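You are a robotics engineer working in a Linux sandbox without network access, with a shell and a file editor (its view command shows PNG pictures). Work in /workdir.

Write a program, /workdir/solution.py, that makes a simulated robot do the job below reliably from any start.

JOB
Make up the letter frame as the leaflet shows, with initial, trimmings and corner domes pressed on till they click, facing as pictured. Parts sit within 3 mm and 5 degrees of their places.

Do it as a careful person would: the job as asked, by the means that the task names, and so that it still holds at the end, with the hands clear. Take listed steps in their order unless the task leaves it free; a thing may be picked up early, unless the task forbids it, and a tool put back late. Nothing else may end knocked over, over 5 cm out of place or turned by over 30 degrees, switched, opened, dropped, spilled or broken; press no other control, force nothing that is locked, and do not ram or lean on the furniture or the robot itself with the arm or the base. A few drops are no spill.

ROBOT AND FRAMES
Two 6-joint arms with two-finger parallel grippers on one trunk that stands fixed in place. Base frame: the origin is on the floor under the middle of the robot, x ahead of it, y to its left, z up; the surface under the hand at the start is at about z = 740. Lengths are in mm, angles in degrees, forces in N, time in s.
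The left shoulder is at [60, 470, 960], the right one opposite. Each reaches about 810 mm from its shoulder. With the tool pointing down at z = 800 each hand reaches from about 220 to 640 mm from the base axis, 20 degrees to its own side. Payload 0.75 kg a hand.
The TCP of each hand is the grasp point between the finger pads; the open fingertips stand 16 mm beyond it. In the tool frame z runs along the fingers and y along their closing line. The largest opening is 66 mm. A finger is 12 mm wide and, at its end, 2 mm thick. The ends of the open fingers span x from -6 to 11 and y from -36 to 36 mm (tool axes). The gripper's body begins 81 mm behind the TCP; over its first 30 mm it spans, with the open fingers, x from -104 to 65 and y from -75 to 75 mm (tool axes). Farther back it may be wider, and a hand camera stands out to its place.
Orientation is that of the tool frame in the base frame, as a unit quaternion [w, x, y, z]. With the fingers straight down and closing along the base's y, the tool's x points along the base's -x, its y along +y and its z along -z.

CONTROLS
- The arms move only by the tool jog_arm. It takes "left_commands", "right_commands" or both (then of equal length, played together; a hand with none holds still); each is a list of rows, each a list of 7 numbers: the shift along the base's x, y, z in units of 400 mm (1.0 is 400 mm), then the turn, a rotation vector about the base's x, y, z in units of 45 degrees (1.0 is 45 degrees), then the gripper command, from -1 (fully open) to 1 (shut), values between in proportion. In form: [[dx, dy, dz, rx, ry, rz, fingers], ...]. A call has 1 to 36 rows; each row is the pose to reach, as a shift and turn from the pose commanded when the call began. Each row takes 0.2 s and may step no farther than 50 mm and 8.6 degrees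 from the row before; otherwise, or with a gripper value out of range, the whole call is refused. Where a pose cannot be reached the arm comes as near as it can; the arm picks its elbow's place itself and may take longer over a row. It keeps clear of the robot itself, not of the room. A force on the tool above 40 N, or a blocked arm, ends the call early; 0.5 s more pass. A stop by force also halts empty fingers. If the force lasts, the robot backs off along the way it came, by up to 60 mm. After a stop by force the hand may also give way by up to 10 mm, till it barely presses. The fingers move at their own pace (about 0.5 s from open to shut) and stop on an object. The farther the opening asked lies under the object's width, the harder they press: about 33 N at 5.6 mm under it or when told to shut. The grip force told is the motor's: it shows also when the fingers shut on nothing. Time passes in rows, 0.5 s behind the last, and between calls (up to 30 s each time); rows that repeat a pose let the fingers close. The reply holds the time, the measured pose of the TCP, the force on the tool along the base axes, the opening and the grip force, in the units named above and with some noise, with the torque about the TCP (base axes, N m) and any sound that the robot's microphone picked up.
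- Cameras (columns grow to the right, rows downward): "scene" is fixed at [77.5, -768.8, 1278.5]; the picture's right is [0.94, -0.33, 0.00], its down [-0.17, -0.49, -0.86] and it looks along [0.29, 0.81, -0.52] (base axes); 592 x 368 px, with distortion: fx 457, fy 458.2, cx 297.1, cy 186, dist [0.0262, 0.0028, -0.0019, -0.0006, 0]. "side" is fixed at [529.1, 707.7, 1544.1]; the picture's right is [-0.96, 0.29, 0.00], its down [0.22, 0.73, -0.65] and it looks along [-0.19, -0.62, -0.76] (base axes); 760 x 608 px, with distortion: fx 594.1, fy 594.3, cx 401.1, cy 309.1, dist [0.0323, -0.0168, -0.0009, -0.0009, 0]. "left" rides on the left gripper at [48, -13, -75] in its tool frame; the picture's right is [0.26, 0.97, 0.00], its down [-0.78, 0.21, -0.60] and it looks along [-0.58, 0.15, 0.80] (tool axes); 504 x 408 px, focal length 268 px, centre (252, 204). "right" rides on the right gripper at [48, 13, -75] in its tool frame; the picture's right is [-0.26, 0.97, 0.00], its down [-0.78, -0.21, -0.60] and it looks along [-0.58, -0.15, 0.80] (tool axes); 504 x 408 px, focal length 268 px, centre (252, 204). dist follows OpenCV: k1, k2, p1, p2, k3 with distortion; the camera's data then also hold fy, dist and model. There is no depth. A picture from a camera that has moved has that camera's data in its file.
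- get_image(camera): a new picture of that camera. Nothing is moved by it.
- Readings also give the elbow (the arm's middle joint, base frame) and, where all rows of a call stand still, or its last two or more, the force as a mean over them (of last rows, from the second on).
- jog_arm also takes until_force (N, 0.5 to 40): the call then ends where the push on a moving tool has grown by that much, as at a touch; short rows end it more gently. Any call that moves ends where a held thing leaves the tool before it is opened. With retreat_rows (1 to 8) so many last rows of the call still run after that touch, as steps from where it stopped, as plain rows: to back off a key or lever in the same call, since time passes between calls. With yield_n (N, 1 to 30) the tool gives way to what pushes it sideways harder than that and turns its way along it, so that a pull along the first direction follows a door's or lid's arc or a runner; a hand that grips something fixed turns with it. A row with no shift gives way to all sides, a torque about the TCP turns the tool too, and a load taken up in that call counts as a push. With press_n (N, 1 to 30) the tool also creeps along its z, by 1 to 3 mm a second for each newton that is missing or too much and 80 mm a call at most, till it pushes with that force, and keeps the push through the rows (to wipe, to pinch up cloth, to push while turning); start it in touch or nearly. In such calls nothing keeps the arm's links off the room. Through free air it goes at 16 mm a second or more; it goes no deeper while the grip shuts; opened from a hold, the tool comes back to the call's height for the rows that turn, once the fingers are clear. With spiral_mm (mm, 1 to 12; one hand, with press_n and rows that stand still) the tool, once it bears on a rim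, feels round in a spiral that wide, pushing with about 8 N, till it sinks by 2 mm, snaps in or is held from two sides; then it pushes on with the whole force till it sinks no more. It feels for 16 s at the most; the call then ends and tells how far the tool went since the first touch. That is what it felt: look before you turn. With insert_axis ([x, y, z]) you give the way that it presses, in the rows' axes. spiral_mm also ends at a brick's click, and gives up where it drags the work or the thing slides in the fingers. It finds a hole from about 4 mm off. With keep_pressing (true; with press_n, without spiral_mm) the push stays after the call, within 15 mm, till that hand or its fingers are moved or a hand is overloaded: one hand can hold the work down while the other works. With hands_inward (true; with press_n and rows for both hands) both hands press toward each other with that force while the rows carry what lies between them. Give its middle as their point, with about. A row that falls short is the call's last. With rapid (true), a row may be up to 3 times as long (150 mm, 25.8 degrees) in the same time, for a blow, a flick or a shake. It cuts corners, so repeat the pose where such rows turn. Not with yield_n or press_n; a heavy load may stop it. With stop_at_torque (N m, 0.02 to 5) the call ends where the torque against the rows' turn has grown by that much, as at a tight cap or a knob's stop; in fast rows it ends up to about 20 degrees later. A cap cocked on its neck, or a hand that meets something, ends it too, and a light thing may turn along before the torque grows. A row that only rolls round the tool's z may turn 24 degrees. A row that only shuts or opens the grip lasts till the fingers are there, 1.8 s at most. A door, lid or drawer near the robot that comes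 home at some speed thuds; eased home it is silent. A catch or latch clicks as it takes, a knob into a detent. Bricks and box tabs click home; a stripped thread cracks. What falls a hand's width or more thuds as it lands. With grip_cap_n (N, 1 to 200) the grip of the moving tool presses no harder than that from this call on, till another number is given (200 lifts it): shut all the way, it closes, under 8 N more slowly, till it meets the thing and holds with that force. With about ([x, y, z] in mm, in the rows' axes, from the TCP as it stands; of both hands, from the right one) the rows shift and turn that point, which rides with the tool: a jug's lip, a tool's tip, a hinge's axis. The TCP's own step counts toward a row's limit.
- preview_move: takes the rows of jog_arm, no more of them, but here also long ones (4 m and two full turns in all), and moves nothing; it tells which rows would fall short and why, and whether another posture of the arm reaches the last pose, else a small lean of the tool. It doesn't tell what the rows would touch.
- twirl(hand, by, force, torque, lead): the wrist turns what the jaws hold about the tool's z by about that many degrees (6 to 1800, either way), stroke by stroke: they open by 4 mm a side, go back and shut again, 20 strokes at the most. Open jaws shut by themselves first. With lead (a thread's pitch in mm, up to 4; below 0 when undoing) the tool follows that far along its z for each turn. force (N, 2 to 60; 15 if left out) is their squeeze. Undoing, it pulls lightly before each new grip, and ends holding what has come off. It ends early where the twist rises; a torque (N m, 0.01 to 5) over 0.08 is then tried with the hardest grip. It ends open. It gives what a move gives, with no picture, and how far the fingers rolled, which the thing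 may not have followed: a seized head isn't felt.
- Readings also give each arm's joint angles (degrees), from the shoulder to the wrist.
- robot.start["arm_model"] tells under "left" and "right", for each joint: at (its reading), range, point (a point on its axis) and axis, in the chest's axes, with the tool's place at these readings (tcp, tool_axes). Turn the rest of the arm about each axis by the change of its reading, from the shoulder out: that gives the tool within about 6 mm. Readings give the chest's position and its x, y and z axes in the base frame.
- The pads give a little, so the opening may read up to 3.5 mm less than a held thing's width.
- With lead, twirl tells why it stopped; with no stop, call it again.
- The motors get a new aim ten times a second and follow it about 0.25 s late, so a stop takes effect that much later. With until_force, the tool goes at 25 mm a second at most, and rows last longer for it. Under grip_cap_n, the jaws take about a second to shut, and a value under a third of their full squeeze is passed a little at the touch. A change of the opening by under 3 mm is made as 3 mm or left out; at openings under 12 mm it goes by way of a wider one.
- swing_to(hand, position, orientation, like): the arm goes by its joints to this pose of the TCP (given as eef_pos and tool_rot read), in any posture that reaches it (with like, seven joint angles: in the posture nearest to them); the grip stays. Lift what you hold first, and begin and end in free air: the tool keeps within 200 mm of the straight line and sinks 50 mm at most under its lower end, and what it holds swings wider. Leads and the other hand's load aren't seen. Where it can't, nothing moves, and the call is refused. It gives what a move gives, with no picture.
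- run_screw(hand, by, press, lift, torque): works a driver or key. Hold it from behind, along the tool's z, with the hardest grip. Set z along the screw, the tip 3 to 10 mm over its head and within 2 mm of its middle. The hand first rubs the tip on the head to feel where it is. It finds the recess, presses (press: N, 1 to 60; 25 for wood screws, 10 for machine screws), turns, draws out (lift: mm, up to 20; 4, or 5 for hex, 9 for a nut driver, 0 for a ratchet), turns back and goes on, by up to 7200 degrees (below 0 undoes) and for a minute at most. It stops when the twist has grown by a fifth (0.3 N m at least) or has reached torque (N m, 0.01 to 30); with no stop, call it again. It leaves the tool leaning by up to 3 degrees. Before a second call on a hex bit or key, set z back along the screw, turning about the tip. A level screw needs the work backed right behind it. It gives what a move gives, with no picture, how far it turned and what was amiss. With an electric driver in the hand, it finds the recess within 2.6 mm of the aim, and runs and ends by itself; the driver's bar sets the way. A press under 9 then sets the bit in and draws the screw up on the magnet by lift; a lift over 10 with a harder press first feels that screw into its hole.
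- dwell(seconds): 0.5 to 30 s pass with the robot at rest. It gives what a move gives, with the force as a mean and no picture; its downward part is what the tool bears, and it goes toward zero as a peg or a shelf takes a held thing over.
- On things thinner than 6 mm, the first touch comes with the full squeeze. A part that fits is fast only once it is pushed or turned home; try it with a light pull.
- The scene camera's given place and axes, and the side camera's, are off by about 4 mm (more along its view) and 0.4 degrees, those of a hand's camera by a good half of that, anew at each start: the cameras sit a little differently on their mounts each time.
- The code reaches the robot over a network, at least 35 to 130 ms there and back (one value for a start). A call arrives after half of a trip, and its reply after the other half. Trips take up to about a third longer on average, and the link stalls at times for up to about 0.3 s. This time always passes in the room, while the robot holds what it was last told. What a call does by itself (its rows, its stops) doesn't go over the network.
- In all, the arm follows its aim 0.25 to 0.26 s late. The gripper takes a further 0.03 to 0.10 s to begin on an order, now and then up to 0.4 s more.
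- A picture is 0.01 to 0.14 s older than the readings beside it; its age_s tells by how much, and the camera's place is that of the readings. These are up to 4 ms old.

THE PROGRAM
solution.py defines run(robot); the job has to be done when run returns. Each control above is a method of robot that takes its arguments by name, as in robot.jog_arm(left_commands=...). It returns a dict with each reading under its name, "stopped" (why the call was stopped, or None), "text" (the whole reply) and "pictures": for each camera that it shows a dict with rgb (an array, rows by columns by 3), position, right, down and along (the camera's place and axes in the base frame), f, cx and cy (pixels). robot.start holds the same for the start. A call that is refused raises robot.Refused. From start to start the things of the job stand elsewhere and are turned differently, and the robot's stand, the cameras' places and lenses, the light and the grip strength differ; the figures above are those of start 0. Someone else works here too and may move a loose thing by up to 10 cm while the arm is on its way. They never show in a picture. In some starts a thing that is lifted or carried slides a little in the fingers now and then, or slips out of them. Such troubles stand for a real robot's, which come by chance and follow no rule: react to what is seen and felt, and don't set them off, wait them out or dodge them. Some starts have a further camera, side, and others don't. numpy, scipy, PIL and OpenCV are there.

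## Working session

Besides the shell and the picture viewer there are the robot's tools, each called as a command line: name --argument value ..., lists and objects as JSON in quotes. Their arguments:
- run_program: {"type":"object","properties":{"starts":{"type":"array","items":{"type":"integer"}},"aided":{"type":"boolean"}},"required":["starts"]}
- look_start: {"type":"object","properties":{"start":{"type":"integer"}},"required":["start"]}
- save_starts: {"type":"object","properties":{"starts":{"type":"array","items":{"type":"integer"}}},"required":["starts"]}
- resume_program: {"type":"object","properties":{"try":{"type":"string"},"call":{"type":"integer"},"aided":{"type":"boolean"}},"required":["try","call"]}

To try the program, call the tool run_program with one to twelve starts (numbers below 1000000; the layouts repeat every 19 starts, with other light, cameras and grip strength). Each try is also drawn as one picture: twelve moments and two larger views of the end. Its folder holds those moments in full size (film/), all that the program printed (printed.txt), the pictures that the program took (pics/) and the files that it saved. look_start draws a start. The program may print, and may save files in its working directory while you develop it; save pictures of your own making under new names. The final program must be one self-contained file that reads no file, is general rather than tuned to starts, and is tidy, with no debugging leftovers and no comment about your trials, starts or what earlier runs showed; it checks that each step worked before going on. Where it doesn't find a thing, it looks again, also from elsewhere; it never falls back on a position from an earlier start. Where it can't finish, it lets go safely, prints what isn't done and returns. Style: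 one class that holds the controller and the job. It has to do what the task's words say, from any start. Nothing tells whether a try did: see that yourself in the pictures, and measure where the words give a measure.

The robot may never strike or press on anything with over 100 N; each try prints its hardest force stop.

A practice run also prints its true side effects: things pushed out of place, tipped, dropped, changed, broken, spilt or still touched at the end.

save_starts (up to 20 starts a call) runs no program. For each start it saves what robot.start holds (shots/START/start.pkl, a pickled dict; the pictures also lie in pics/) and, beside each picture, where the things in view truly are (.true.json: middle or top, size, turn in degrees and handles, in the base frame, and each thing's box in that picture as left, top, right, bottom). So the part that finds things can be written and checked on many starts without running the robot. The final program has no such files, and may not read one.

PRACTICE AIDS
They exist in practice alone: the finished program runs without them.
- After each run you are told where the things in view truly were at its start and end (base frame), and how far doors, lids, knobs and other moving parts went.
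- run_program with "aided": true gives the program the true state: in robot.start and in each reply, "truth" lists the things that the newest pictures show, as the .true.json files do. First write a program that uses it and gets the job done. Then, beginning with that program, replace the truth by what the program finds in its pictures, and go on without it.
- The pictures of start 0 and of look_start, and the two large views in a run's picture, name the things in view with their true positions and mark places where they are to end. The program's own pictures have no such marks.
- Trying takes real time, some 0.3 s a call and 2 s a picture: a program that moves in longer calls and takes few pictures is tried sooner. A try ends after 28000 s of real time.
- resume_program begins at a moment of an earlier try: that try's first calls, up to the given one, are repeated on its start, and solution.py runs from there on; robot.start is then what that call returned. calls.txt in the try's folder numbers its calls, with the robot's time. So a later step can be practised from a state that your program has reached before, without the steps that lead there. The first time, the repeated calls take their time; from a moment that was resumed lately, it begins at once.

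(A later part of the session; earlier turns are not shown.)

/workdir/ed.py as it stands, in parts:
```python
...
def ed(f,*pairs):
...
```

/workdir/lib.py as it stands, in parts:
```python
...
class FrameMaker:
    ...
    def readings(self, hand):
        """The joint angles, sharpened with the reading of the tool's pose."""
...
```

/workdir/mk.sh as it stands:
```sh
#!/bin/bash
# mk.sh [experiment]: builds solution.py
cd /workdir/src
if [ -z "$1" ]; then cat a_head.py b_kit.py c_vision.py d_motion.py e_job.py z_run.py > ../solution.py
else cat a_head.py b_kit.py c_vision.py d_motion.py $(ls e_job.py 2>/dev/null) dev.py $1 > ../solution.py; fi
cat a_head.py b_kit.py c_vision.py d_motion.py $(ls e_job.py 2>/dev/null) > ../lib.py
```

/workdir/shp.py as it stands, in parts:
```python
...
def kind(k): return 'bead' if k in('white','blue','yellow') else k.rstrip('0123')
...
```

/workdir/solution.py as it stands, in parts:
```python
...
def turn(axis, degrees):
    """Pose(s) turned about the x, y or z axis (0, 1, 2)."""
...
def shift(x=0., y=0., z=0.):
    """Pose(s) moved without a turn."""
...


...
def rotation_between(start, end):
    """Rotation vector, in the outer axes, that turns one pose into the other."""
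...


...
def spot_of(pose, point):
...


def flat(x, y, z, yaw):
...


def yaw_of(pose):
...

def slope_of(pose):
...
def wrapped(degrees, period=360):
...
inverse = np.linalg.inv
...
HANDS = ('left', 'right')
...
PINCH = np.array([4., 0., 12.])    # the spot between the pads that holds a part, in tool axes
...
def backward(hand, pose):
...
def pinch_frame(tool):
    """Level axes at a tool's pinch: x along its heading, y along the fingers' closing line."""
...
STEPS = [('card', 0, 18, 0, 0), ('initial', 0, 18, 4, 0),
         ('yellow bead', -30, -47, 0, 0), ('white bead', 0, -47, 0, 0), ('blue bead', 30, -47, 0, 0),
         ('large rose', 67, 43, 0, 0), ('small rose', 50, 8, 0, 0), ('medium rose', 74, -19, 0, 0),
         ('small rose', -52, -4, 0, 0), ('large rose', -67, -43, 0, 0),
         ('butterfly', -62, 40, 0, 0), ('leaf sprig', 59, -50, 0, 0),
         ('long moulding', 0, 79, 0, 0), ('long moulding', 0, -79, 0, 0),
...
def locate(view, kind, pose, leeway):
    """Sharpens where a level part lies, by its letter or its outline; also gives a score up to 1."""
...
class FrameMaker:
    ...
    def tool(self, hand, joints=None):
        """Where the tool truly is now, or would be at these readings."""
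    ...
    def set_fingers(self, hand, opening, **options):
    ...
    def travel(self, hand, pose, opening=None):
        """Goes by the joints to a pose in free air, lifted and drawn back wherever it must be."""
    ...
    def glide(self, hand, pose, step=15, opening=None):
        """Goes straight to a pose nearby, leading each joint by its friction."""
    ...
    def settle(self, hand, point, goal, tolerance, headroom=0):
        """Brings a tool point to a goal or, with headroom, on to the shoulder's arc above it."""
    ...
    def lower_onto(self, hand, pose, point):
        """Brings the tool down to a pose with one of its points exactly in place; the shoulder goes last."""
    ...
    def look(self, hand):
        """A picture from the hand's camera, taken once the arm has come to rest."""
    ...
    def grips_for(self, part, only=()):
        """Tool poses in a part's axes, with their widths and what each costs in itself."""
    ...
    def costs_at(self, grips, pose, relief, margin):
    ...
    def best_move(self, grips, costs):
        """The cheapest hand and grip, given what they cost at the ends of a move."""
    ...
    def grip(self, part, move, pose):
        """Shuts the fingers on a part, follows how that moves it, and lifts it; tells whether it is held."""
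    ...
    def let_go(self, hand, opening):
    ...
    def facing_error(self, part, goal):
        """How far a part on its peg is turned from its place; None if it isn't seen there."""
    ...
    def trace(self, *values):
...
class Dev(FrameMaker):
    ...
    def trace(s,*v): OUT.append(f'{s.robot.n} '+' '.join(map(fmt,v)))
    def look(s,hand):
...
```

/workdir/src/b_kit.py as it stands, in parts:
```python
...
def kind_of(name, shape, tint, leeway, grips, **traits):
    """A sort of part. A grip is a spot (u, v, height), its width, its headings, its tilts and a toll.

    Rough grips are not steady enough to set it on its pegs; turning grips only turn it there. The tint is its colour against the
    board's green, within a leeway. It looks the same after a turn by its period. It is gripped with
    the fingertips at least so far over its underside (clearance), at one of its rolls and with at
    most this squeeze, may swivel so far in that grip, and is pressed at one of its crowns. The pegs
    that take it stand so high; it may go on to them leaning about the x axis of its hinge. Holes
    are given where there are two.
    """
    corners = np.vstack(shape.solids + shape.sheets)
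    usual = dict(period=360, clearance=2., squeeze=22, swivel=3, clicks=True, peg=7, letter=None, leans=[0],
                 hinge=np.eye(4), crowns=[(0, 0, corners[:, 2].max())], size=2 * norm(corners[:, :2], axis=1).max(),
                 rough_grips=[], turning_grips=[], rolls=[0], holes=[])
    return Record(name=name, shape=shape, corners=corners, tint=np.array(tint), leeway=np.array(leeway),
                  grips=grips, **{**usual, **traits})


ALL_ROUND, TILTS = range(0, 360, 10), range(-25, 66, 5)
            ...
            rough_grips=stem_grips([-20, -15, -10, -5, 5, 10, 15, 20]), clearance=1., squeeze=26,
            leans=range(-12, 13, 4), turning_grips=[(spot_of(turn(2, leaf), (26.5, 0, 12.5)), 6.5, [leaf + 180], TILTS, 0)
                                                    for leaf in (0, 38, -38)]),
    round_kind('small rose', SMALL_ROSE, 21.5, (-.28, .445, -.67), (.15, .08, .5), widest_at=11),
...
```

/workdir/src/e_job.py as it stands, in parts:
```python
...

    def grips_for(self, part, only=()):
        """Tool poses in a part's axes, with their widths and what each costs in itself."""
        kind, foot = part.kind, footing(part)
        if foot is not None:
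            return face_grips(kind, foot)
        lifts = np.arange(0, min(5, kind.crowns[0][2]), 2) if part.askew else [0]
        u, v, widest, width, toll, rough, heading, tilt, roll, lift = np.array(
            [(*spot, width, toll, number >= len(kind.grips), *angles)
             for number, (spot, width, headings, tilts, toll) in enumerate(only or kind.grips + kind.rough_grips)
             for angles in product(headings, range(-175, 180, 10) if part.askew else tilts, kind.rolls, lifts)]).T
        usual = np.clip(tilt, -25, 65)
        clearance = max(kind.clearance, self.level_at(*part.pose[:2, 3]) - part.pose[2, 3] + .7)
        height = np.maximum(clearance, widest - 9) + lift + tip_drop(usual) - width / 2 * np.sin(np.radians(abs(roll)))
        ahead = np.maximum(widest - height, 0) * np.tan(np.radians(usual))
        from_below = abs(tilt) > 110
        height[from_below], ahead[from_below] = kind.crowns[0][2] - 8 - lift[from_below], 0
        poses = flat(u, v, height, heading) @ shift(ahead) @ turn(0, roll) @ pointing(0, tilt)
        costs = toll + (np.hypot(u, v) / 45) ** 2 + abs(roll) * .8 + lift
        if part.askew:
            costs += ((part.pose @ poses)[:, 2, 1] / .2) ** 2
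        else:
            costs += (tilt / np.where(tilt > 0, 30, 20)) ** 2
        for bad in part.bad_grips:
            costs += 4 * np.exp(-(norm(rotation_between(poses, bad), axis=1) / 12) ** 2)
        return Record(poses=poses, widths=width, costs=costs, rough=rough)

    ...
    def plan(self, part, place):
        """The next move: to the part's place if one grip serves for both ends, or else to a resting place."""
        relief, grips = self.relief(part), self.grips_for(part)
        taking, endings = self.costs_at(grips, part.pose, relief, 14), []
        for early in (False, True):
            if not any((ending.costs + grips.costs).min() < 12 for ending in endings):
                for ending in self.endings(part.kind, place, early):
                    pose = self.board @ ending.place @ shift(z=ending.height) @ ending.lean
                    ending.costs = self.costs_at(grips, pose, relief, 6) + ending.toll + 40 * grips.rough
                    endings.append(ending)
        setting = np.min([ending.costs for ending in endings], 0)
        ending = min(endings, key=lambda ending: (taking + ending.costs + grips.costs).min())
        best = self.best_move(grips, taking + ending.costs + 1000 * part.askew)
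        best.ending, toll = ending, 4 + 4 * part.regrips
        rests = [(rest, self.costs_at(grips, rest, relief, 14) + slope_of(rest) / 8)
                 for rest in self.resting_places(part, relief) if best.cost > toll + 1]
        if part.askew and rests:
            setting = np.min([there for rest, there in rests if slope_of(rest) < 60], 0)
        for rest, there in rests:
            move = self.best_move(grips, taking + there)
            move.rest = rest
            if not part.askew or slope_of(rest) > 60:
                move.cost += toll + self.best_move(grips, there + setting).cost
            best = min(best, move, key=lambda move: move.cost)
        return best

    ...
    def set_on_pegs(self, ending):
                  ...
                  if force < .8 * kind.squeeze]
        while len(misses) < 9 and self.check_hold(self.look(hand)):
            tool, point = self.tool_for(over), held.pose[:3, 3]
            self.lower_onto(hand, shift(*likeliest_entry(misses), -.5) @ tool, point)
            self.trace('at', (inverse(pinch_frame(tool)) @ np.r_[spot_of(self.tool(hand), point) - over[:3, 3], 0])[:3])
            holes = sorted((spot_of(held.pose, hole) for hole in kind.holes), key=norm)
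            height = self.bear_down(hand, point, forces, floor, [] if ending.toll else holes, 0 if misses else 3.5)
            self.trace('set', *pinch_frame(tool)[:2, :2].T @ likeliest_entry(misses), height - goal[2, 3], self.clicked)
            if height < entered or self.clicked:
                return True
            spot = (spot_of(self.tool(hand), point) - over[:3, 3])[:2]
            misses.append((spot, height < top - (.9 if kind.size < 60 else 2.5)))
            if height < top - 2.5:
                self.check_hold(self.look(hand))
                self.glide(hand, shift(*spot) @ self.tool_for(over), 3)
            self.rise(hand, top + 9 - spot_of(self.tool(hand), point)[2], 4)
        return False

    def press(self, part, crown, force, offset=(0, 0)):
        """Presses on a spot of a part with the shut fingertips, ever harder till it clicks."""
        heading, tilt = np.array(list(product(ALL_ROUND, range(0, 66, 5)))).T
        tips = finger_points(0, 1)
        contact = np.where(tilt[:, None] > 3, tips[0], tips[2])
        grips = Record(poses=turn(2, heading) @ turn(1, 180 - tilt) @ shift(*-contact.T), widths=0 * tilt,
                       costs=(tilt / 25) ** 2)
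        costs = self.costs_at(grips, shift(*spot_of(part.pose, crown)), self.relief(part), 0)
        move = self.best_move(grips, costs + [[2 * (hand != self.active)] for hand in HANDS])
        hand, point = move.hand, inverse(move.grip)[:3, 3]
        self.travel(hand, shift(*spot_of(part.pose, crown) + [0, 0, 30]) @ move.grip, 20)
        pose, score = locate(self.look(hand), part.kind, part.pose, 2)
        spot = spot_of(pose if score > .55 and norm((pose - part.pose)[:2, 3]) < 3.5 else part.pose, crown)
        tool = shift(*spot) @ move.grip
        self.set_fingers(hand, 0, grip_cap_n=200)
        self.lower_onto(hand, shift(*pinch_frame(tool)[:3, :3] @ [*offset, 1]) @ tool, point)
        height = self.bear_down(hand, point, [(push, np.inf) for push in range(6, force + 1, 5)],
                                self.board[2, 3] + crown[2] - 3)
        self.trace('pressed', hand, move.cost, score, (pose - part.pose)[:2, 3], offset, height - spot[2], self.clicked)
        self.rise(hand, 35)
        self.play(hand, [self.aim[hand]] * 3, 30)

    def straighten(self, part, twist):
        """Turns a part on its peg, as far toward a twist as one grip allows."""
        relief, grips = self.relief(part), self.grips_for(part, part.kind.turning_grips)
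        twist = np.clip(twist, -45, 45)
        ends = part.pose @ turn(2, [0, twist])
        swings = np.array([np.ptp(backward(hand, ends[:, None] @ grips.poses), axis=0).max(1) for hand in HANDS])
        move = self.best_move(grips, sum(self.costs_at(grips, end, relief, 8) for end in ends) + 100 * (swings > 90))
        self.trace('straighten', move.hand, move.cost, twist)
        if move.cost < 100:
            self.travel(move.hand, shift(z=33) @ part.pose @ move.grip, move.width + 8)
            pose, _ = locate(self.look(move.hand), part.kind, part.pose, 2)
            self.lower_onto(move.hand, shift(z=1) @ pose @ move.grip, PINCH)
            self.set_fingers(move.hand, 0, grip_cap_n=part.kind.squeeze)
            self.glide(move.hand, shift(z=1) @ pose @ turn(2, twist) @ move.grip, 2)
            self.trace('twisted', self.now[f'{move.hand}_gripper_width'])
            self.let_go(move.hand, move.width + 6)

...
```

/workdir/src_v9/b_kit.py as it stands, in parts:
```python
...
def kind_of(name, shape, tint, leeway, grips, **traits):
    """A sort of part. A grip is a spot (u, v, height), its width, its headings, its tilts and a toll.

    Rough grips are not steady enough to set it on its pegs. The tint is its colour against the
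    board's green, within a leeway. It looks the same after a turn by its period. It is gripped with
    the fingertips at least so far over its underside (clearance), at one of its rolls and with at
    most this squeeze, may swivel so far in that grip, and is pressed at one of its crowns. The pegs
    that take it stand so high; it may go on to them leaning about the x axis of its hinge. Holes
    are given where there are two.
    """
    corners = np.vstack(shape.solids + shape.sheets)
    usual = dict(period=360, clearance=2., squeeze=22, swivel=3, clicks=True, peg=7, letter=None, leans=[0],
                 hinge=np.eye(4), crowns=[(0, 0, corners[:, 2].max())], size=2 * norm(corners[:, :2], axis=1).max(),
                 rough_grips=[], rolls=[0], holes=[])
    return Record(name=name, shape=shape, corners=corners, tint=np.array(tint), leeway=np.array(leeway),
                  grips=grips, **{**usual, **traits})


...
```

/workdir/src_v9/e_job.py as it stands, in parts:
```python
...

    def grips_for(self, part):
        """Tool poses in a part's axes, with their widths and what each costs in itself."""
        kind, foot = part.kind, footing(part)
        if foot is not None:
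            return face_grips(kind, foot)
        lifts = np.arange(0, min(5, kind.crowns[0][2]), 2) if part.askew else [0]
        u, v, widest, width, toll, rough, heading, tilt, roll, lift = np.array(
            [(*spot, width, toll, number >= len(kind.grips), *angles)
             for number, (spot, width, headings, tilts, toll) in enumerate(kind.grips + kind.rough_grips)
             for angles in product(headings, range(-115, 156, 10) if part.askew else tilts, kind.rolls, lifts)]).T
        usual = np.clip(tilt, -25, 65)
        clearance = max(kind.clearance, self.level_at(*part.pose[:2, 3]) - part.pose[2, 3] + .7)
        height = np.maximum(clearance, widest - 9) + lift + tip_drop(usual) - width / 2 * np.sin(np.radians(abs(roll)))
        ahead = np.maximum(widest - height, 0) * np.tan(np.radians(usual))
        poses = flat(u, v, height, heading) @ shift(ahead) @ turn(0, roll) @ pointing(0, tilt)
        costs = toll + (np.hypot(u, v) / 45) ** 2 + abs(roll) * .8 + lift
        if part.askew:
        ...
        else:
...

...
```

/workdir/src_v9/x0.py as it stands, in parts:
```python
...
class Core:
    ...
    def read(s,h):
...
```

```bash
cd /workdir; d=runs/041_start296; sed -n '280,300p' $d/calls.txt | cut -c1-260; ls $d/pics | sed -n '1,400p' | tr '\n' ' ' | cut -c1-1500; cat t114.py
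```

```text
280 605.9 s jog_arm
281 606.9 s jog_arm
282 607.9 s jog_arm
283 609.0 s jog_arm
284 610.0 s jog_arm
285 611.0 s jog_arm
286 612.1 s jog_arm
287 613.1 s jog_arm
288 614.1 s jog_arm
289 615.1 s jog_arm
290 616.8 s jog_arm
291 617.9 s dwell
292 618.0 s get_image
293 619.5 s jog_arm
294 620.9 s jog_arm
295 622.0 s jog_arm
296 623.0 s jog_arm
297 624.0 s jog_arm
298 625.0 s jog_arm
299 626.0 s jog_arm
300 627.0 s jog_arm
1216_left.json 1216_left.png 1220_left.json 1220_left.png 1224_right.json 1224_right.png 1229_right.json 1229_right.png 1232_right.json 1232_right.png 1257_right.json 1257_right.png 1259_right.json 1259_right.png 1262_right.json 1262_right.png 1264_right.json 1264_right.png 1268_right.json 1268_right.png 1280_right.json 1280_right.png 1286_left.json 1286_left.png 1299_left.json 1299_left.png 1301_left.json 1301_left.png 1304_left.json 1304_left.png 1306_left.json 1306_left.png 1311_left.json 1311_left.png 1324_left.json 1324_left.png 1339_left.json 1339_left.png 1344_right.json 1344_right.png 1349_right.json 1349_right.png 1367_right.json 1367_right.png 1371_right.json 1371_right.png 1374_right.json 1374_right.png 1377_right.json 1377_right.png 1381_right.json 1381_right.png 1385_right.json 1385_right.png 1389_right.json 1389_right.png 1403_right.json 1403_right.png 1405_right.json 1405_right.png 1408_right.json 1408_right.png 1410_right.json 1410_right.png 1414_right.json 1414_right.png 1427_right.json 1427_right.png 1431_right.json 1431_right.png 1435_right.json 1435_right.png 1439_left.json 1439_left.png 1457_left.json 1457_left.png 1460_left.json 1460_left.png 1463_left.json 1463_left.png 1465_left.json 1465_left.png 1470_left.json 1470_left.png 1480_left.json 1480_left.png 1495_left.json 1495_left.png 1500_right.json 1500_right.png 1504_right.json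 1504_right.png 1515_right.json 1515_right.png 1518_right.json 1518_right.png 1529_right.json 1529_right.png 1534_right.json 1
from dv import *
D=load(sys.argv[1]); ims=[]
for n in map(int,sys.argv[2:]):
    l=[x for x in D['log'] if x['n']>=n][0]; im=cv2.imread(l['file']); cv2.putText(im,f"{l['n']} {l['tag']} {l['hand']}",(3,14),0,.5,(0,255,255),1); ims.append(im)
cv2.imwrite('v.png',mont(ims,3))
```

```bash
cd /workdir; cat resume2.py; cat src/e18.py | cut -c1-300; d=runs/041_start296; tail -3 $d/calls.txt; sed -n '1488,1522p' $d/calls.txt; head -c 1500 $d/printed.txt
```

```text
# resume2.py RUN:call:first:last ... : one dev program for several resumes, told apart by the time
import sys,pickle,os
SS={}
for a in sys.argv[1:]:
    if a.endswith('.py'): continue
    r,n,k,k2=a.split(':'); n=int(n)
    D=pickle.load(open(f'runs/{r}/log.pkl','rb')); l=[x for x in D['log'] if x['n']>n][0]; l0=[x for x in D['log'] if x['n']<=n][-1]
    L=lambda a: None if a is None else a.tolist()
    t=[float(x.split()[1]) for x in open(f'runs/{r}/calls.txt') if x.split()[0]==str(n)][0]
    SS[t]=dict(errors={h:L(e) for h,e in D['errors'].items()},board=L(D['board']),tray=L(l['tray']),riser=L(l['riser']),parts=[(a,L(b),c) for a,b,c in l['parts']],
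       green={x['hand']:L(x['green']) for x in D['log']},active=l0['hand'],k=(int(k),int(k2)))
    print(r,t,[(i,a) for i,(a,b,c) in enumerate(l['parts']) if not c][:3])
code=f'''SS={SS!r}
def run(robot):
    b=Dev(robot); A=lambda a: None if a is None else np.array(a); S=SS[min(SS,key=lambda t:abs(t-robot.start['time_s']))]
    try:
        b.errors={{h:A(e) for h,e in S['errors'].items()}}; b.board,b.tray,b.riser=A(S['board']),A(S['tray']),A(S['riser']); b.green={{h:A(g) for h,g in S['green'].items()}}
        b.right_limit=moved(b.tray,TRAY_RIM.solids[0])[:,1].min()-10; b.surveys=1; b.active=S['active']
        for p,(_,pose,done) in zip(b.parts,S['parts']): p.pose,p.done=A(pose),done
        for h in HANDS:
            b.swing(h,b.readings(h)+play_of_joints(h,b.readings(h))[0]); b.set_fingers(h,66); b.open_view[h]=b.look(h)
        extra(b)
        for name,*place in STEPS[slice(*S['k'])]: b.fit_part(name,flat(*place))
        b.closeups()
    except Exception as e: OUT.append(traceback.format_exc()); print('CRASH',str(e)[:100])
    finally: b.save(); print('calls',b.robot.n,'pictures',len(b.log),'cpu',round(time.process_time()))
'''
extra=open(sys.argv[-1]).read() if sys.argv[-1].endswith('.py') else 'def extra(b): pass\n'
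open('src/e18.py','w').write(extra+code); os.system('./mk.sh e18.py')
def extra(b):
    for p in b.parts:
        if p.kind.name=='corner dome' and sum(q.done for q in b.parts)==19: p.suspect=True
SS={2560.8: {'errors': {'left': [1.0748107170038064, 0.8110632043246323, -0.25633670070394826, -0.8967548232793611, 4.12899599575922, -0.7319942151873803, -3.0077263442205494e-18, 2.2387791805484234, -2.0058433521772137, 1.4110789859633797, 0.6410588662314912, -1.7958739945614868e-18, -0.10297155630
def run(robot):
    b=Dev(robot); A=lambda a: None if a is None else np.array(a); S=SS[min(SS,key=lambda t:abs(t-robot.start['time_s']))]
    try:
        b.errors={h:A(e) for h,e in S['errors'].items()}; b.board,b.tray,b.riser=A(S['board']),A(S['tray']),A(S['riser']); b.green={h:A(g) for h,g in S['green'].items()}
        b.right_limit=moved(b.tray,TRAY_RIM.solids[0])[:,1].min()-10; b.surveys=1; b.active=S['active']
        for p,(_,pose,done) in zip(b.parts,S['parts']): p.pose,p.done=A(pose),done
        for h in HANDS:
            b.swing(h,b.readings(h)+play_of_joints(h,b.readings(h))[0]); b.set_fingers(h,66); b.open_view[h]=b.look(h)
        extra(b)
        for name,*place in STEPS[slice(*S['k'])]: b.fit_part(name,flat(*place))
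        b.closeups()
    except Exception as e: OUT.append(traceback.format_exc()); print('CRASH',str(e)[:100])
    finally: b.save(); print('calls',b.robot.n,'pictures',len(b.log),'cpu',round(time.process_time()))
1524 2431.8 s dwell
1525 2431.9 s get_image
1526 2437.7 s jog_arm
1488 2359.9 s jog_arm
1489 2361.5 s jog_arm
1490 2363.8 s jog_arm
1491 2364.9 s dwell
1492 2365.0 s get_image
1493 2367.3 s jog_arm
1494 2368.4 s dwell
1495 2368.6 s get_image
1496 2370.7 s jog_arm
1497 2372.7 s jog_arm
1498 2374.1 s jog_arm
1499 2375.1 s jog_arm
1500 2376.2 s jog_arm
1501 2377.2 s jog_arm
1502 2378.2 s jog_arm
1503 2379.2 s jog_arm
1504 2380.2 s jog_arm
1505 2381.4 s jog_arm
1506 2383.4 s jog_arm
1507 2384.8 s jog_arm
1508 2385.9 s dwell
1509 2386.0 s get_image
1510 2387.7 s jog_arm
1511 2388.8 s dwell
1512 2388.9 s get_image
1513 2395.6 s jog_arm
1514 2403.4 s jog_arm
1515 2405.9 s jog_arm
1516 2407.0 s dwell
1517 2407.1 s get_image
1518 2414.9 s jog_arm
1519 2417.3 s jog_arm
1520 2423.8 s jog_arm
1521 2424.9 s dwell
1522 2425.0 s get_image
calls 374 pictures 59 cpu 20
```

```bash
cd /workdir; d=runs/041_start296; sed -n '1428,1436p' $d/calls.txt
cat > x_twist.py <<'EOF'
def extra(b):
    name,*place=STEPS[11]; goal=b.board@flat(*place); part=[p for p in b.parts if p.kind.name=='leaf sprig'][0]
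    part.pose=goal
    def one(twist,mode):
        s=b
        relief, grips = s.relief(part), s.grips_for(part, part.kind.turning_grips)
        ends = part.pose @ turn(2, [0, twist])
        swings = np.array([np.ptp(backward(hand, ends[:, None] @ grips.poses), axis=0).max(1) for hand in HANDS])
        move = s.best_move(grips, sum(s.costs_at(grips, end, relief, 8) for end in ends) + 100 * (swings > 90))
        h=move.hand
        s.trace('straighten', mode, h, move.cost, twist, move.grip[:3,3], 180-slope_of(move.grip))
        s.travel(h, shift(z=33) @ part.pose @ move.grip, move.width + 8)
        pose, sc = locate(s.look(h), part.kind, part.pose, 2)
        s.trace('  loc',sc,(inverse(goal)@pose)[:3,3],wrapped(yaw_of(pose)-yaw_of(goal)))
        turned=shift(z=1) @ pose @ turn(2, twist) @ move.grip
        first=turned if mode=='pinch' else shift(z=1) @ pose @ move.grip
        def where(t,T): s.trace('  ',t,(inverse(pinch_frame(T))@np.r_[spot_of(s.tool(h),PINCH)-spot_of(T,PINCH),0])[:3],rotation_between(T,s.tool(h)),s.now[h+'_gripper_width'])
        s.lower_onto(h, first, PINCH); where('low',first); s.look(h)
        s.set_fingers(h, 0, grip_cap_n=part.kind.squeeze); where('shut',first); s.look(h)
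        if mode in('glide','both'): s.glide(h, turned, 2); where('glided',turned)
        if mode in('settle','both'): s.settle(h,PINCH,spot_of(turned,PINCH),.4); where('settled',turned)
        s.look(h)
        s.let_go(h, move.width + 6)
    for mode in ('glide','settle','pinch','settle','pinch','both'):
        e=b.facing_error(part,goal)
        if e is None: break
        part.pose=goal@flat(0,0,1.5,e)
        one(-e if abs(e)>3 else -e+6,mode)
    b.facing_error(part,goal)
    raise RuntimeError('enough')
EOF
python3 - <<'EOF'
s=open('resume2.py').read()
s=s.replace("r,n,k,k2=a.split(':'); n=int(n)","r,n,k,k2,*off=a.split(':'); n=int(n); off=int(off[0]) if off else 0").replace("x.split()[0]==str(n)","x.split()[0]==str(n+off)")
open('resume2.py','w').write(s)
EOF
python3 resume2.py 041_start296:280:11:12:1152 x_twist.py; python3 -c "import ast;ast.parse(open('solution.py').read())"
```

```text
1428 2251.7 s jog_arm
1429 2259.6 s jog_arm
1430 2261.2 s jog_arm
1431 2262.3 s dwell
1432 2262.4 s get_image
1433 2270.7 s jog_arm
1434 2273.9 s jog_arm
1435 2275.0 s dwell
1436 2275.2 s get_image
041_start296 2262.4 [(11, 'leaf sprig'), (12, 'long moulding'), (13, 'long moulding')]
```

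resume_program --try "041_start296" --call 1432

```text
start 296: the program ran to its end; ended at 2294 s after 23 calls; force stops 1, the hardest at 40 N; side effects: lf sprig is still touched; picture: runs/043_start296/film.png
truly, at the start (base frame, mm): long moulding middle [591.0, 177.0, 746.0], turned -6.0 degrees; short moulding middle [477.0, 236.0, 746.0], turned -1.0 degrees; long moulding middle [551.0, 315.0, 746.0], turned -5.0 degrees; short moulding middle [576.0, 395.0, 746.0], turned -5.0 degrees; mount card middle [430.0, 58.0, 752.0], turned 6.0 degrees; dotted initial middle [420.0, -83.0, 746.0], turned -45.0 degrees; corner dome middle [479.0, -221.0, 751.0], turned -87.0 degrees; corner dome middle [487.0, -395.0, 751.0], turned -87.0 degrees; corner dome middle [542.0, -276.0, 751.0], turned -87.0 degrees; corner dome middle [604.0, -332.0, 751.0], turned -87.0 degrees; large rose middle [602.0, -274.0, 755.0], turned -87.0 degrees; large rose middle [484.0, -337.0, 755.0], turned -17.0 degrees; small rose middle [539.0, -218.0, 753.0], turned -57.0 degrees; small rose middle [667.0, -387.0, 753.0], turned 53.0 degrees; medium rose middle [547.0, -392.0, 754.0], turned -77.0 degrees; leaf sprig middle [667.0, -219.0, 753.0], turned -37.0 degrees
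truly, at the end (base frame, mm): long moulding middle [591.0, 177.0, 746.0], turned -6.0 degrees; short moulding middle [477.0, 236.0, 746.0], turned -1.0 degrees; long moulding middle [551.0, 315.0, 746.0], turned -5.0 degrees; short moulding middle [576.0, 395.0, 746.0], turned -5.0 degrees; mount card middle [607.0, 20.0, 750.0], turned -89.0 degrees; dotted initial middle [607.0, 20.0, 758.0], turned -90.0 degrees; corner dome middle [480.0, -221.0, 751.0], turned -87.0 degrees; corner dome middle [488.0, -395.0, 751.0], turned -87.0 degrees; corner dome middle [543.0, -276.0, 751.0], turned -87.0 degrees; corner dome middle [605.0, -331.0, 751.0], turned -87.0 degrees; large rose middle [632.0, -46.0, 759.0], turned -88.0 degrees; large rose middle [546.0, 88.0, 759.0], turned -90.0 degrees; small rose middle [597.0, -29.0, 757.0], turned -91.0 degrees; small rose middle [585.0, 73.0, 757.0], turned -90.0 degrees; medium rose middle [570.0, -53.0, 758.0], turned -90.0 degrees; leaf sprig middle [539.0, -49.0, 757.0], turned -81.0 degrees
CRASH the right arm was stopped: stopped in row 1 (right hand): the force on the tool passed its limit at 
calls 23 pictures 5 cpu 1
```

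```bash
cd /workdir; d=runs/043_start296; cat $d/trace.txt | cut -c1-220; python3 t114.py 043 3 7 9 11 20 2>&1 | tail -2; ls $d/pics
```

```text
11 placed 0.67 [-0.1 0.3 -0.0] 4.44
11 straighten glide right 0.80 -4.44 [20.2 -15.8 21.8] 20.00
15   loc 0.78 [-0.2 0.8 1.5] 4.61
20    low [0.3 -0.6 3.0] [-0.1 0.1 0.0] 14.30
   >> 23 stopped in row 1 (right hand): the force on the tool passed its limit at 40 N (the readings are from after the stop); the commanded pose is now the measured one
Traceback (most recent call last):
  File "solution.py", line 1974, in run
    extra(b)
    ~~~~~^^^
  File "solution.py", line 1962, in extra
    one(-e if abs(e)>3 else -e+6,mode)
    ~~~^^^^^^^^^^^^^^^^^^^^^^^^^^^^^^^
  File "solution.py", line 1953, in one
    s.set_fingers(h, 0, grip_cap_n=part.kind.squeeze); where('shut',first); s.look(h)
    ~~~~~~~~~~~~~^^^^^^^^^^^^^^^^^^^^^^^^^^^^^^^^^^^^
  File "solution.py", line 930, in set_fingers
    self.play(hand, [self.aim[hand]] * 6, opening, **options)
    ~~~~~~~~~^^^^^^^^^^^^^^^^^^^^^^^^^^^^^^^^^^^^^^^^^^^^^^^^
  File "solution.py", line 1899, in play
    try: super().play(hand,path,opening,**k)
         ~~~~~~~~~~~~^^^^^^^^^^^^^^^^^^^^^^^
  File "solution.py", line 927, in play
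    raise InterruptedError(f"the {hand} arm was stopped: {self.now['stopped']}")
InterruptedError: the right arm was stopped: stopped in row 1 (right hand): the force on the tool passed its limit at 40 N (the readings are from after the stop); the commanded pose is now the measured one

                  ~~~~^^^^^^^^^^^^^^^^^^^^^^^^^^
FileNotFoundError: [Errno 2] No such file or directory: 'runs/043/log.pkl'
1501_right.json
1501_right.png
1505_left.json
1505_left.png
1509_right.json
1509_right.png
1512_right.json
1512_right.png
1516_right.json
1516_right.png
1523_right.json
1523_right.png
```

```bash
cd /workdir; python3 - <<'EOF'
import cv2,numpy as np
d='runs/043_start296/pics/'
ims=[cv2.resize(cv2.imread(d+f)[100:408,100:404],None,fx=2,fy=2,interpolation=cv2.INTER_CUBIC) for f in ('1516_right.png','1523_right.png')]
cv2.imwrite('v.png',np.hstack(ims))
EOF
```

```text
(no output)
```

View /workdir/v.png

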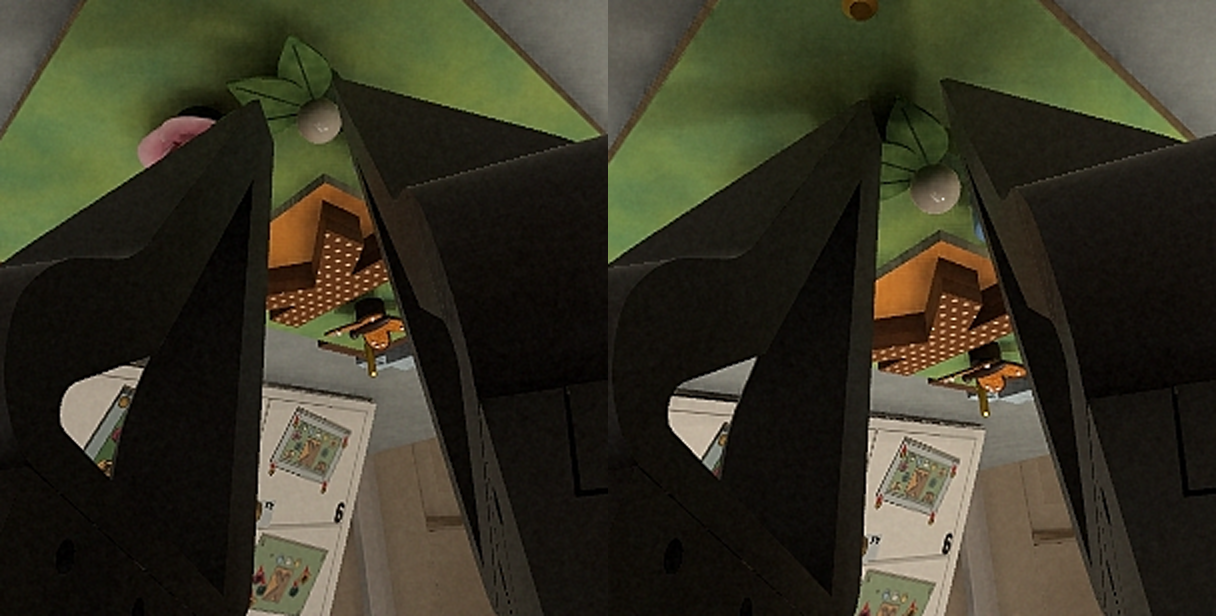

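```bash
cd /workdir; for v in src_v1 src_v2 src_v3 src_v4 src_v5 src_v6 src_v7 src_v8 src_v9; do echo $v; grep -A2 "kind_of('leaf sprig'" $v/b_kit.py | cut -c1-220; done; grep -h -A40 "===== leaf sprig" runs/036_*/trace.txt | grep -E "=====|plan|straighten|placed|shut" | grep -v moulding | cut -c1-110 | head -90
```

```text
src_v1
    kind_of('leaf sprig', SPRIG, (-.075, -.105, -.31), (.05, .08, .3),
            [((-2, 0), 14, [0], range(15, 61, 5), 0), ((-2.9, -.8), 14, [15], range(30, 61, 5), 4),
             ((-2.9, .8), 14, [-15], range(30, 61, 5), 4)]),
src_v2
    kind_of('leaf sprig', SPRIG, (-.075, -.105, -.31), (.05, .08, .3),
            [((-2, 0), 14, [0], range(15, 61, 5), 0), ((-2.9, -.8), 14, [15], range(30, 61, 5), 4),
             ((-2.9, .8), 14, [-15], range(30, 61, 5), 4)]),
src_v3
    kind_of('leaf sprig', SPRIG, (-.075, -.105, -.31), (.05, .08, .3),
            [((-3.5, 0), 14, [0], range(15, 61, 5), 0), ((-3.9, -1), 14, [15], range(30, 61, 5), 4),
             ((-3.9, 1), 14, [-15], range(30, 61, 5), 4)], clearance=1.),
src_v4
    kind_of('leaf sprig', SPRIG, (-.075, -.105, -.31), (.05, .08, .3),
            [((-4, 0), 14, [0], range(10, 41, 5), 0), ((-4, 0), 14, [0], (0, 45), 6),
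             ((10, 0), 35, (90, 270), TILTS, 15)], clearance=1., swivel=.01),
src_v5
    kind_of('leaf sprig', SPRIG, (-.075, -.105, -.31), (.05, .08, .3),
            [((-4, 0), 14, [0], range(10, 41, 5), 0), ((-4, 0), 14, [0], (0, 45), 6),
             ((10, 0), 35, (90, 270), TILTS, 15)], clearance=1., swivel=.01),
src_v6
    kind_of('leaf sprig', SPRIG, (-.075, -.105, -.31), (.05, .08, .3),
            [(spot_of(turn(2, heading), (-4 - abs(heading) / 20, 0, 0))[:2], 14, [heading], tilts, toll + (heading / 6) ** 2)
             for heading in range(-20, 21, 5) for tilts, toll in ((range(10, 41, 5), 0), ((0, 45, 50), 6))],
src_v7
    kind_of('leaf sprig', SPRIG, (-.075, -.105, -.31), (.05, .08, .3), stem_grips([0]),
            rough_grips=stem_grips([-20, -15, -10, -5, 5, 10, 15, 20]), clearance=1., squeeze=26),
    round_kind('small rose', SMALL_ROSE, 21.5, (-.28, .445, -.67), (.15, .08, .5), widest_at=11),
src_v8
    kind_of('leaf sprig', SPRIG, (-.075, -.105, -.31), (.05, .08, .3), stem_grips([0]),
            rough_grips=stem_grips([-20, -15, -10, -5, 5, 10, 15, 20]), clearance=1., squeeze=26, straddle=5),
    round_kind('small rose', SMALL_ROSE, 21.5, (-.28, .445, -.67), (.15, .08, .5), widest_at=11),
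src_v9
    kind_of('leaf sprig', SPRIG, (-.075, -.105, -.31), (.05, .08, .3), stem_grips([0]),
            rough_grips=stem_grips([-20, -15, -10, -5, 5, 10, 15, 20]), clearance=1., squeeze=26),
    round_kind('small rose', SMALL_ROSE, 21.5, (-.28, .445, -.67), (.15, .08, .5), widest_at=11),
993 ===== leaf sprig [59.0 -50.0] cpu 67
998 plan right 5.64 tilt 20.00 rest ([292.9 -6.1 740.0] -30.70)
1024 shut 13.80 0.66 [0.0 0.3 0.2] 0.34
1041 plan left 0.31 tilt 15.00 rest (lean 0.00 False)
1062 shut 14.00 0.69 [-0.4 -0.1 -0.1] -0.26
1096 placed 0.76 [0.7 0.7 0.0] 0.72
1100 plan left 3.36 tilt 25.00 rest (lean 0.00 False)
1121 shut 20.80 0.62 [-0.1 -0.1 -0.1] -0.21
1048 ===== leaf sprig [59.0 -50.0] cpu 73
1053 plan right 5.15 tilt 10.00 rest ([330.9 7.3 740.0] -15.62)
1081 shut 13.90 0.67 [0.3 -0.6 -0.2] 0.47
1099 plan left 0.89 tilt 25.00 rest (lean 0.00 False)
1121 shut 13.90 0.60 [1.0 -0.4 -0.1] 0.29
1154 placed 0.64 [0.4 0.4 0.0] 0.02
1158 plan left 12.33 tilt 35.00 rest (lean 4.00 False)
1183 shut 21.20 0.57 [-0.4 -0.4 0.2] 0.00
1316 ===== leaf sprig [59.0 -50.0] cpu 69
1322 plan right 8.79 tilt 25.00 rest ([386.5 -4.0 740.0] 0.15)
1346 shut 13.70 0.56 [1.4 0.0 2.0] 0.04
1370 plan left 2.94 tilt 40.00 rest (lean 0.00 False)
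1390 shut 13.80 0.60 [0.3 -0.6 0.2] 0.15
1419 placed 0.68 [1.3 0.8 0.0] -0.20
1423 plan left 29.31 tilt 35.00 rest (lean 16.00 True)
1443 shut 20.80 0.70 [0.1 0.1 0.0] 0.34
968 ===== leaf sprig [59.0 -50.0] cpu 62
972 plan right 4.24 tilt 10.00 rest ([230.5 -3.8 740.0] 165.74)
998 shut 13.90 0.63 [2.0 -0.4 -0.7] 3.35
1019 plan left 0.12 tilt 10.00 rest (lean 0.00 False)
1043 shut 13.90 0.73 [-0.1 0.8 -0.3] -0.68
1091 plan left 1.76 tilt 25.00 rest (lean 0.00 False)
1114 shut 13.90 0.72 [0.2 0.5 0.6] 0.22
886 ===== leaf sprig [59.0 -50.0] cpu 59
890 plan right 0.32 tilt 10.00 rest (lean 0.00 False)
910 shut 13.70 0.66 [-0.2 -0.1 0.1] 0.19
946 placed 0.74 [0.0 -0.2 0.0] -0.07
952 plan left 14.85 tilt 20.00 rest ([340.3 -62.0 740.0] -44.49)
973 shut 20.70 0.58 [0.3 -0.2 0.9] 0.44
996 plan right 10.09 tilt 30.00 rest (lean 4.00 False)
1018 shut 20.70 0.72 [0.0 0.4 0.1] 0.33
1052 plan left 3.09 tilt 40.00 rest (lean 0.00 False)
1093 ===== leaf sprig [59.0 -50.0] cpu 72
1097 plan right 4.29 tilt 10.00 rest ([241.0 -6.9 740.0] 165.04)
1119 shut 14.00 0.63 [-0.2 -1.4 -0.1] 0.58
1139 plan left 0.12 tilt 10.00 rest (lean 0.00 False)
1160 shut 14.00 0.74 [-0.0 0.3 -0.1] 0.42
1201 placed 0.78 [0.7 0.4 0.0] 0.40
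1205 plan left 0.74 tilt 10.00 rest (lean 0.00 False)
1229 shut 21.10 0.69 [-0.2 -0.1 0.0] -0.22
1014 ===== leaf sprig [59.0 -50.0] cpu 72
1019 plan right 4.46 tilt 10.00 rest ([289.3 -6.4 740.0] -45.10)
1043 shut 13.80 0.60 [0.2 0.4 0.6] -0.76
1060 plan left 0.28 tilt 15.00 rest (lean 0.00 False)
1089 shut 13.80 0.69 [0.6 0.0 0.6] 0.13
1129 placed 0.64 [-0.4 -0.4 0.0] -0.59
1133 plan left 3.52 tilt 20.00 rest (lean 0.00 False)
1157 shut 20.80 0.66 [0.2 -0.2 0.3] 0.36
1067 ===== leaf sprig [59.0 -50.0] cpu 61
1071 plan right 4.40 tilt 10.00 rest ([287.8 -6.7 740.0] -45.41)
1093 shut 13.90 0.63 [0.7 0.3 -0.5] -0.29
1114 plan left 0.28 tilt 15.00 rest (lean 0.00 False)
1138 shut 13.90 0.62 [0.5 -0.0 0.5] 0.94
1170 placed 0.64 [0.0 -0.4 0.0] -2.27
1174 plan left 2.83 tilt 20.00 rest (lean 0.00 False)
1194 shut 20.90 0.64 [-0.0 -0.0 0.3] 0.00
1152 ===== leaf sprig [59.0 -50.0] cpu 68
1157 plan right 59.31 tilt 40.00 rest ([389.5 -26.8 740.0] -30.40)
1184 shut 13.60 0.60 [1.0 0.5 -0.0] 3.99
1202 plan left 50.47 tilt 40.00 rest (lean 0.00 False)
1224 shut 0.00 0.37 [-0.0 0.3 0.2] -4.26
1237 plan left 59.47 tilt 50.00 rest (lean 0.00 False)
1278 plan right 0.08 tilt 15.00 rest ([414.1 -42.9 740.0] -15.40)
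1300 shut 14.00 0.70 [0.3 -0.6 -0.1] 1.51
814 ===== leaf sprig [59.0 -50.0] cpu 57
818 plan right 0.15 tilt 10.00 rest (lean 0.00 False)
838 shut 13.80 0.66 [0.5 -0.2 0.3] 1.35
880 plan right 2.37 tilt 25.00 rest (lean 0.00 False)
903 shut 13.90 0.68 [0.2 -0.3 0.3] -0.06
938 placed 0.65 [1.0 -1.0 0.0] 0.02
942 plan left 2.88 tilt 30.00 rest (lean 0.00 False)
999 ===== leaf sprig [59.0 -50.0] cpu 71
1005 plan right 7.17 tilt 20.00 rest ([333.5 -6.1 740.0] -14.23)
1029 shut 14.00 0.56 [0.7 -0.2 -0.5] -0.03
1049 plan left 1.94 tilt 35.00 rest (lean 0.00 False)
1074 shut 13.70 0.67 [0.1 -0.7 0.6] 0.25
1109 placed 0.73 [1.7 1.0 0.0] -0.10
1113 plan left 15.22 tilt 35.00 rest (lean 12.00 False)
1132 shut 21.10 0.54 [-0.2 -0.4 -0.4] -0.21
976 ===== leaf sprig [59.0 -50.0] cpu 62
981 plan right 7.39 tilt 0.00 rest (lean 0.00 False)
1010 shut 13.80 0.63 [1.2 -0.4 0.9] 2.07
```

```bash
cd /workdir; grep -n "def rotation_between" -A5 src/a_head.py; grep -n "def backward" -A28 src/a_head.py; grep -n "def strain" -A14 src/a_head.py; sed -n 1,22p runs/041_start296/trace.txt | cut -c1-160
python3 - <<'EOF'
import os
os.chdir('/workdir')
from ed import ed
ed('b_kit.py', """            leans=range(-12, 13, 4), turning_grips=[(spot_of(turn(2, leaf), (26.5, 0, 12.5)), 6.5, [leaf + 180], TILTS, 0)
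                                                    for leaf in (0, 38, -38)]),""", """            leans=range(-12, 13, 4)),""",
"rough_grips=[], turning_grips=[], rolls", "rough_grips=[], rolls",
"""    Rough grips are not steady enough to set it on its pegs; turning grips only turn it there. The tint is its colour against the
""", """    Rough grips are not steady enough to set it on its pegs. The tint is its colour against the
""")
ed('e_job.py', "def grips_for(self, part, only=()):", "def grips_for(self, part):",
"enumerate(only or kind.grips + kind.rough_grips)", "enumerate(kind.grips + kind.rough_grips)",
"self.grips_for(part, part.kind.turning_grips)", "self.grips_for(part)",
"""            if height < entered or self.clicked:
                return True
""", """            if height < entered or self.clicked:
                if ending.early and kind.clicks and kind.period:
                    self.regain_heading(over)
                return True
""",
"""    def press(self, part, crown""", '''    def regain_heading(self, wanted):
        """Turns the held part back: as the peg pushes a leaning part upright, the wrist gives way and turns it."""
        hand = self.held.hand
        tool = self.tool(hand)
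        pose = tool @ self.held.pose
        pivot = shift(*pose[:3, 3])
        self.trace('heading', rotation_between(wanted, pose), self.readings(hand), self.aim[hand])
        self.glide(hand, pivot @ turn(2, rotation_between(pose, wanted)[2]) @ inverse(pivot) @ tool, 2)
        self.trace('heading', rotation_between(wanted, self.tool(hand) @ self.held.pose), (self.tool(hand) @ self.held.pose - pose)[:3, 3])

    def press(self, part, crown''')
EOF
sed -n '1364,1372p' runs/041_start296/calls.txt
```

```text
44:def rotation_between(start, end):
45-    """Rotation vector, in the outer axes, that turns one pose into the other."""
46-    matrix = end[..., :3, :3] @ np.swapaxes(start[..., :3, :3], -1, -2)
47-    return Rotation.from_matrix(matrix).as_rotvec(degrees=True)
48-
49-
142:def backward(hand, pose):
143-    arm = arm_joints(hand, pose[..., :3, 3] - WRIST_TO_TCP * pose[..., :3, 2])
144-    rest = turn(1, -arm[..., 1] - arm[..., 2]) @ turn(2, -arm[..., 0]) @ pose
145-    wrist = [np.arctan2(rest[..., 1, 2], rest[..., 0, 2]), np.radians(slope_of(rest)),
146-             np.arctan2(rest[..., 2, 1], -rest[..., 2, 0])]
147-    return np.concatenate([arm, np.degrees(np.stack(wrist, -1))], -1)
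148-
149-
150-def joint_error(hand, joints, errors):
151-    """How far the joints truly lie from their readings."""
152-    offset, sag, sine, cosine = errors[:24].reshape(4, 6)
153-    load, angles = jacobian(hand, joints)[..., 2, :] / 1000, np.radians(joints)
154-    return offset + sag * load + sine * np.sin(angles) + cosine * np.cos(angles)
155-
156-
157-def camera_mount(hand, errors):
158-    return CAMERA_MOUNT[hand] @ screw(errors[24:])
159-
160-
161-def camera_pose(hand, joints, errors):
162-    return forward(hand, joints + joint_error(hand, joints, errors)) @ camera_mount(hand, errors)
163-
164-
165-def play_of_joints(hand, joints):
166-    """Middle and half width of the band in which friction holds a joint off its command."""
167-    friction = np.zeros_like(joints) + [.17, .3, .3, .22, .22, .22]
168-    friction[..., 1] += .0016 * abs(jacobian(hand, joints)[..., 2, 1])
169-    return friction * [0, -1, 0, 0, 0, 0] - [0, .45, .25, .03, .17, .03], friction
170-
172:def strain(joints):
173-    """Cost of a posture; over 100 it is past a joint's limit or has a straight wrist."""
174-    value = np.concatenate([joints[..., [1]], -joints[..., [2, 4]], abs(joints[..., 3:])], -1)
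175-    easy, limit = np.array([[54, -40, -36, 110, 105, 140], [68.5, -17, -14, 155, 121, 167]])
176-    share = np.maximum(value - easy, 0) / (limit - easy)
177-    return (2 * share ** 2 + np.where(share < 1.09, 6 * share ** 12, 100 * share)).sum(-1)
178-
179-
180-def pointing(heading, tilt):
181-    """Tool pose about the pinch: fingers tilted from straight down toward a heading."""
182-    return turn(2, heading) @ turn(1, 180 - np.asarray(tilt, float)) @ shift(*-PINCH)
183-
184-
185-def pinch_frame(tool):
186-    """Level axes at a tool's pinch: x along its heading, y along the fingers' closing line."""
8 ===== leaf sprig [59.0 -50.0] cpu 1
13 inspect leaf sprig 0.51 0.76 [660.0 -216.8 744.0] -37.56 [2.0 1.2]
13 plan right 29.62 tilt 40.00 rest ([389.5 -26.8 740.0] -15.40)
16 above right 0.74 [0.5 0.0] -0.07
35    push -1.0/5 -1.1/9 -1.0/2 side [0.7 0.8]
35 rise -1.16
41 between 0.74 [-0.5 1.0] -0.16
46 shut 13.60 0.70 [0.3 -0.7 -0.2] 0.32
52 hover 0.61 [-0.0 0.0] 0.00 -0.04 13.60
59    push -0.1/7 0.5/2 side [0.2 0.6]
59 down 0.91
64 inspect leaf sprig 0.55 0.86 [389.1 -26.9 740.0] -14.21 [-0.4 -0.0]
64 plan left 20.90 tilt 40.00 rest (lean 12.00 True)
69 above left 0.60 [2.4 1.4] -0.46
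79    push -0.1/9 0.7/2 side [0.5 -2.1]
79 rise 2.23
82 between 0.73 [0.3 0.0] -2.12
87 shut 13.60 0.65 [-1.2 0.1 0.7] 1.34
94 hover 0.61 [0.2 -0.2] 0.28 0.17 13.60
104    push -0.0/7 0.7/1 side [-0.1 -0.7]
105 felt 2.98 0.79 [-1.9 0.1]
107 hover 0.62 [0.0 -0.1] 0.28 0.24 13.60
1364 2142.1 s get_image
1365 2150.0 s jog_arm
1366 2155.4 s jog_arm
1367 2156.5 s dwell
1368 2156.6 s get_image
1369 2167.9 s jog_arm
1370 2174.9 s jog_arm
1371 2176.1 s dwell
1372 2176.2 s get_image
```

```bash
cd /workdir; sed -n '1215,1217p' runs/041_start296/calls.txt; cat > x_few.py <<'EOF'
def extra(b): b.TRIES=3
EOF
python3 resume2.py 041_start296:64:11:12:1152 x_few.py; python3 -c "import ast;ast.parse(open('solution.py').read())"
```

```text
1215 1873.1 s dwell
1216 1873.2 s get_image
1217 1880.5 s jog_arm
041_start296 1873.2 [(11, 'leaf sprig'), (12, 'long moulding'), (13, 'long moulding')]
```

resume_program --try "041_start296" --call 1216

```text
start 296: the program ran to its end; ended at 2115 s after 126 calls; force stops 0; side effects: none; picture: runs/044_start296/film.png
truly, at the start (base frame, mm): long moulding middle [591.0, 177.0, 746.0], turned -6.0 degrees; short moulding middle [477.0, 236.0, 746.0], turned -1.0 degrees; long moulding middle [551.0, 315.0, 746.0], turned -5.0 degrees; short moulding middle [576.0, 395.0, 746.0], turned -5.0 degrees; mount card middle [430.0, 58.0, 752.0], turned 6.0 degrees; dotted initial middle [420.0, -83.0, 746.0], turned -45.0 degrees; corner dome middle [479.0, -221.0, 751.0], turned -87.0 degrees; corner dome middle [487.0, -395.0, 751.0], turned -87.0 degrees; corner dome middle [542.0, -276.0, 751.0], turned -87.0 degrees; corner dome middle [604.0, -332.0, 751.0], turned -87.0 degrees; large rose middle [602.0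, -274.0, 755.0], turned -87.0 degrees; large rose middle [484.0, -337.0, 755.0], turned -17.0 degrees; small rose middle [539.0, -218.0, 753.0], turned -57.0 degrees; small rose middle [667.0, -387.0, 753.0], turned 53.0 degrees; medium rose middle [547.0, -392.0, 754.0], turned -77.0 degrees; leaf sprig middle [667.0, -219.0, 753.0], turned -37.0 degrees
truly, at the end (base frame, mm): long moulding middle [591.0, 177.0, 746.0], turned -6.0 degrees; short moulding middle [477.0, 236.0, 746.0], turned -1.0 degrees; long moulding middle [551.0, 315.0, 746.0], turned -5.0 degrees; short moulding middle [576.0, 395.0, 746.0], turned -5.0 degrees; mount card middle [607.0, 19.0, 750.0], turned -89.0 degrees; dotted initial middle [607.0, 19.0, 758.0], turned -90.0 degrees; corner dome middle [480.0, -221.0, 751.0], turned -87.0 degrees; corner dome middle [488.0, -395.0, 751.0], turned -87.0 degrees; corner dome middle [543.0, -276.0, 751.0], turned -87.0 degrees; corner dome middle [605.0, -331.0, 751.0], turned -87.0 degrees; large rose middle [632.0, -48.0, 759.0], turned -88.0 degrees; large rose middle [546.0, 86.0, 759.0], turned -90.0 degrees; small rose middle [597.0, -31.0, 757.0], turned -91.0 degrees; small rose middle [585.0, 71.0, 757.0], turned -90.0 degrees; medium rose middle [570.0, -55.0, 758.0], turned -90.0 degrees; leaf sprig middle [539.0, -49.0, 757.0], turned -89.0 degrees
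calls 126 pictures 21 cpu 4
```

```bash
cd /workdir; cat runs/044_start296/trace.txt | cut -c1-200
```

```text
8 ===== leaf sprig [59.0 -50.0] cpu 1
11 inspect leaf sprig 0.54 0.85 [389.2 -26.9 740.0] -14.11 [0.1 -0.0]
11 plan left 20.90 tilt 40.00 rest (lean 12.00 True)
15 above left 0.63 [2.3 1.4] -0.64
24    push 0.0/6 0.4/1 side [0.3 -0.5]
24 rise 2.23
29 between 0.72 [-0.5 -0.1] -2.22
34 shut 13.60 0.63 [0.2 -0.0 -0.4] 3.27
41 hover 0.69 [0.1 -0.1] 0.15 0.06 13.60
49    push -0.1/5 -0.6/2 side [-0.6 -0.6]
50 felt 2.85 0.72 [-1.1 0.3]
52 hover 0.64 [-0.1 -0.1] 1.49 0.09 13.60
56 at [0.3 0.1 0.4]
60    push -2.4/4 -2.9/6 -5.0/7 -5.4/4 side [0.4 -0.7]
60 set 0.00 0.00 2.46 False
60 heading [0.2 0.4 0.2] [-37.9 67.0 42.5 -42.1 43.3 77.0] [-37.9 65.8 42.0 -42.8 42.7 77.6]
61 heading [0.2 0.4 0.2] [-0.0 -0.1 0.1]
66 unsure 0.52 [3.4 0.7 0.0] 2.16
71 placed 0.62 [0.8 0.0 0.0] 5.07
71 straighten left 12.09 -5.07
84 twisted 13.30
88 unsure 0.60 [1.7 0.9 1.5] 6.40
93 placed 0.67 [1.2 0.4 1.5] 7.06
93 straighten left 11.77 -7.06
   >> 105 heard: snap
105 twisted 10.50
109 placed 0.73 [0.0 0.4 1.5] 1.34
```

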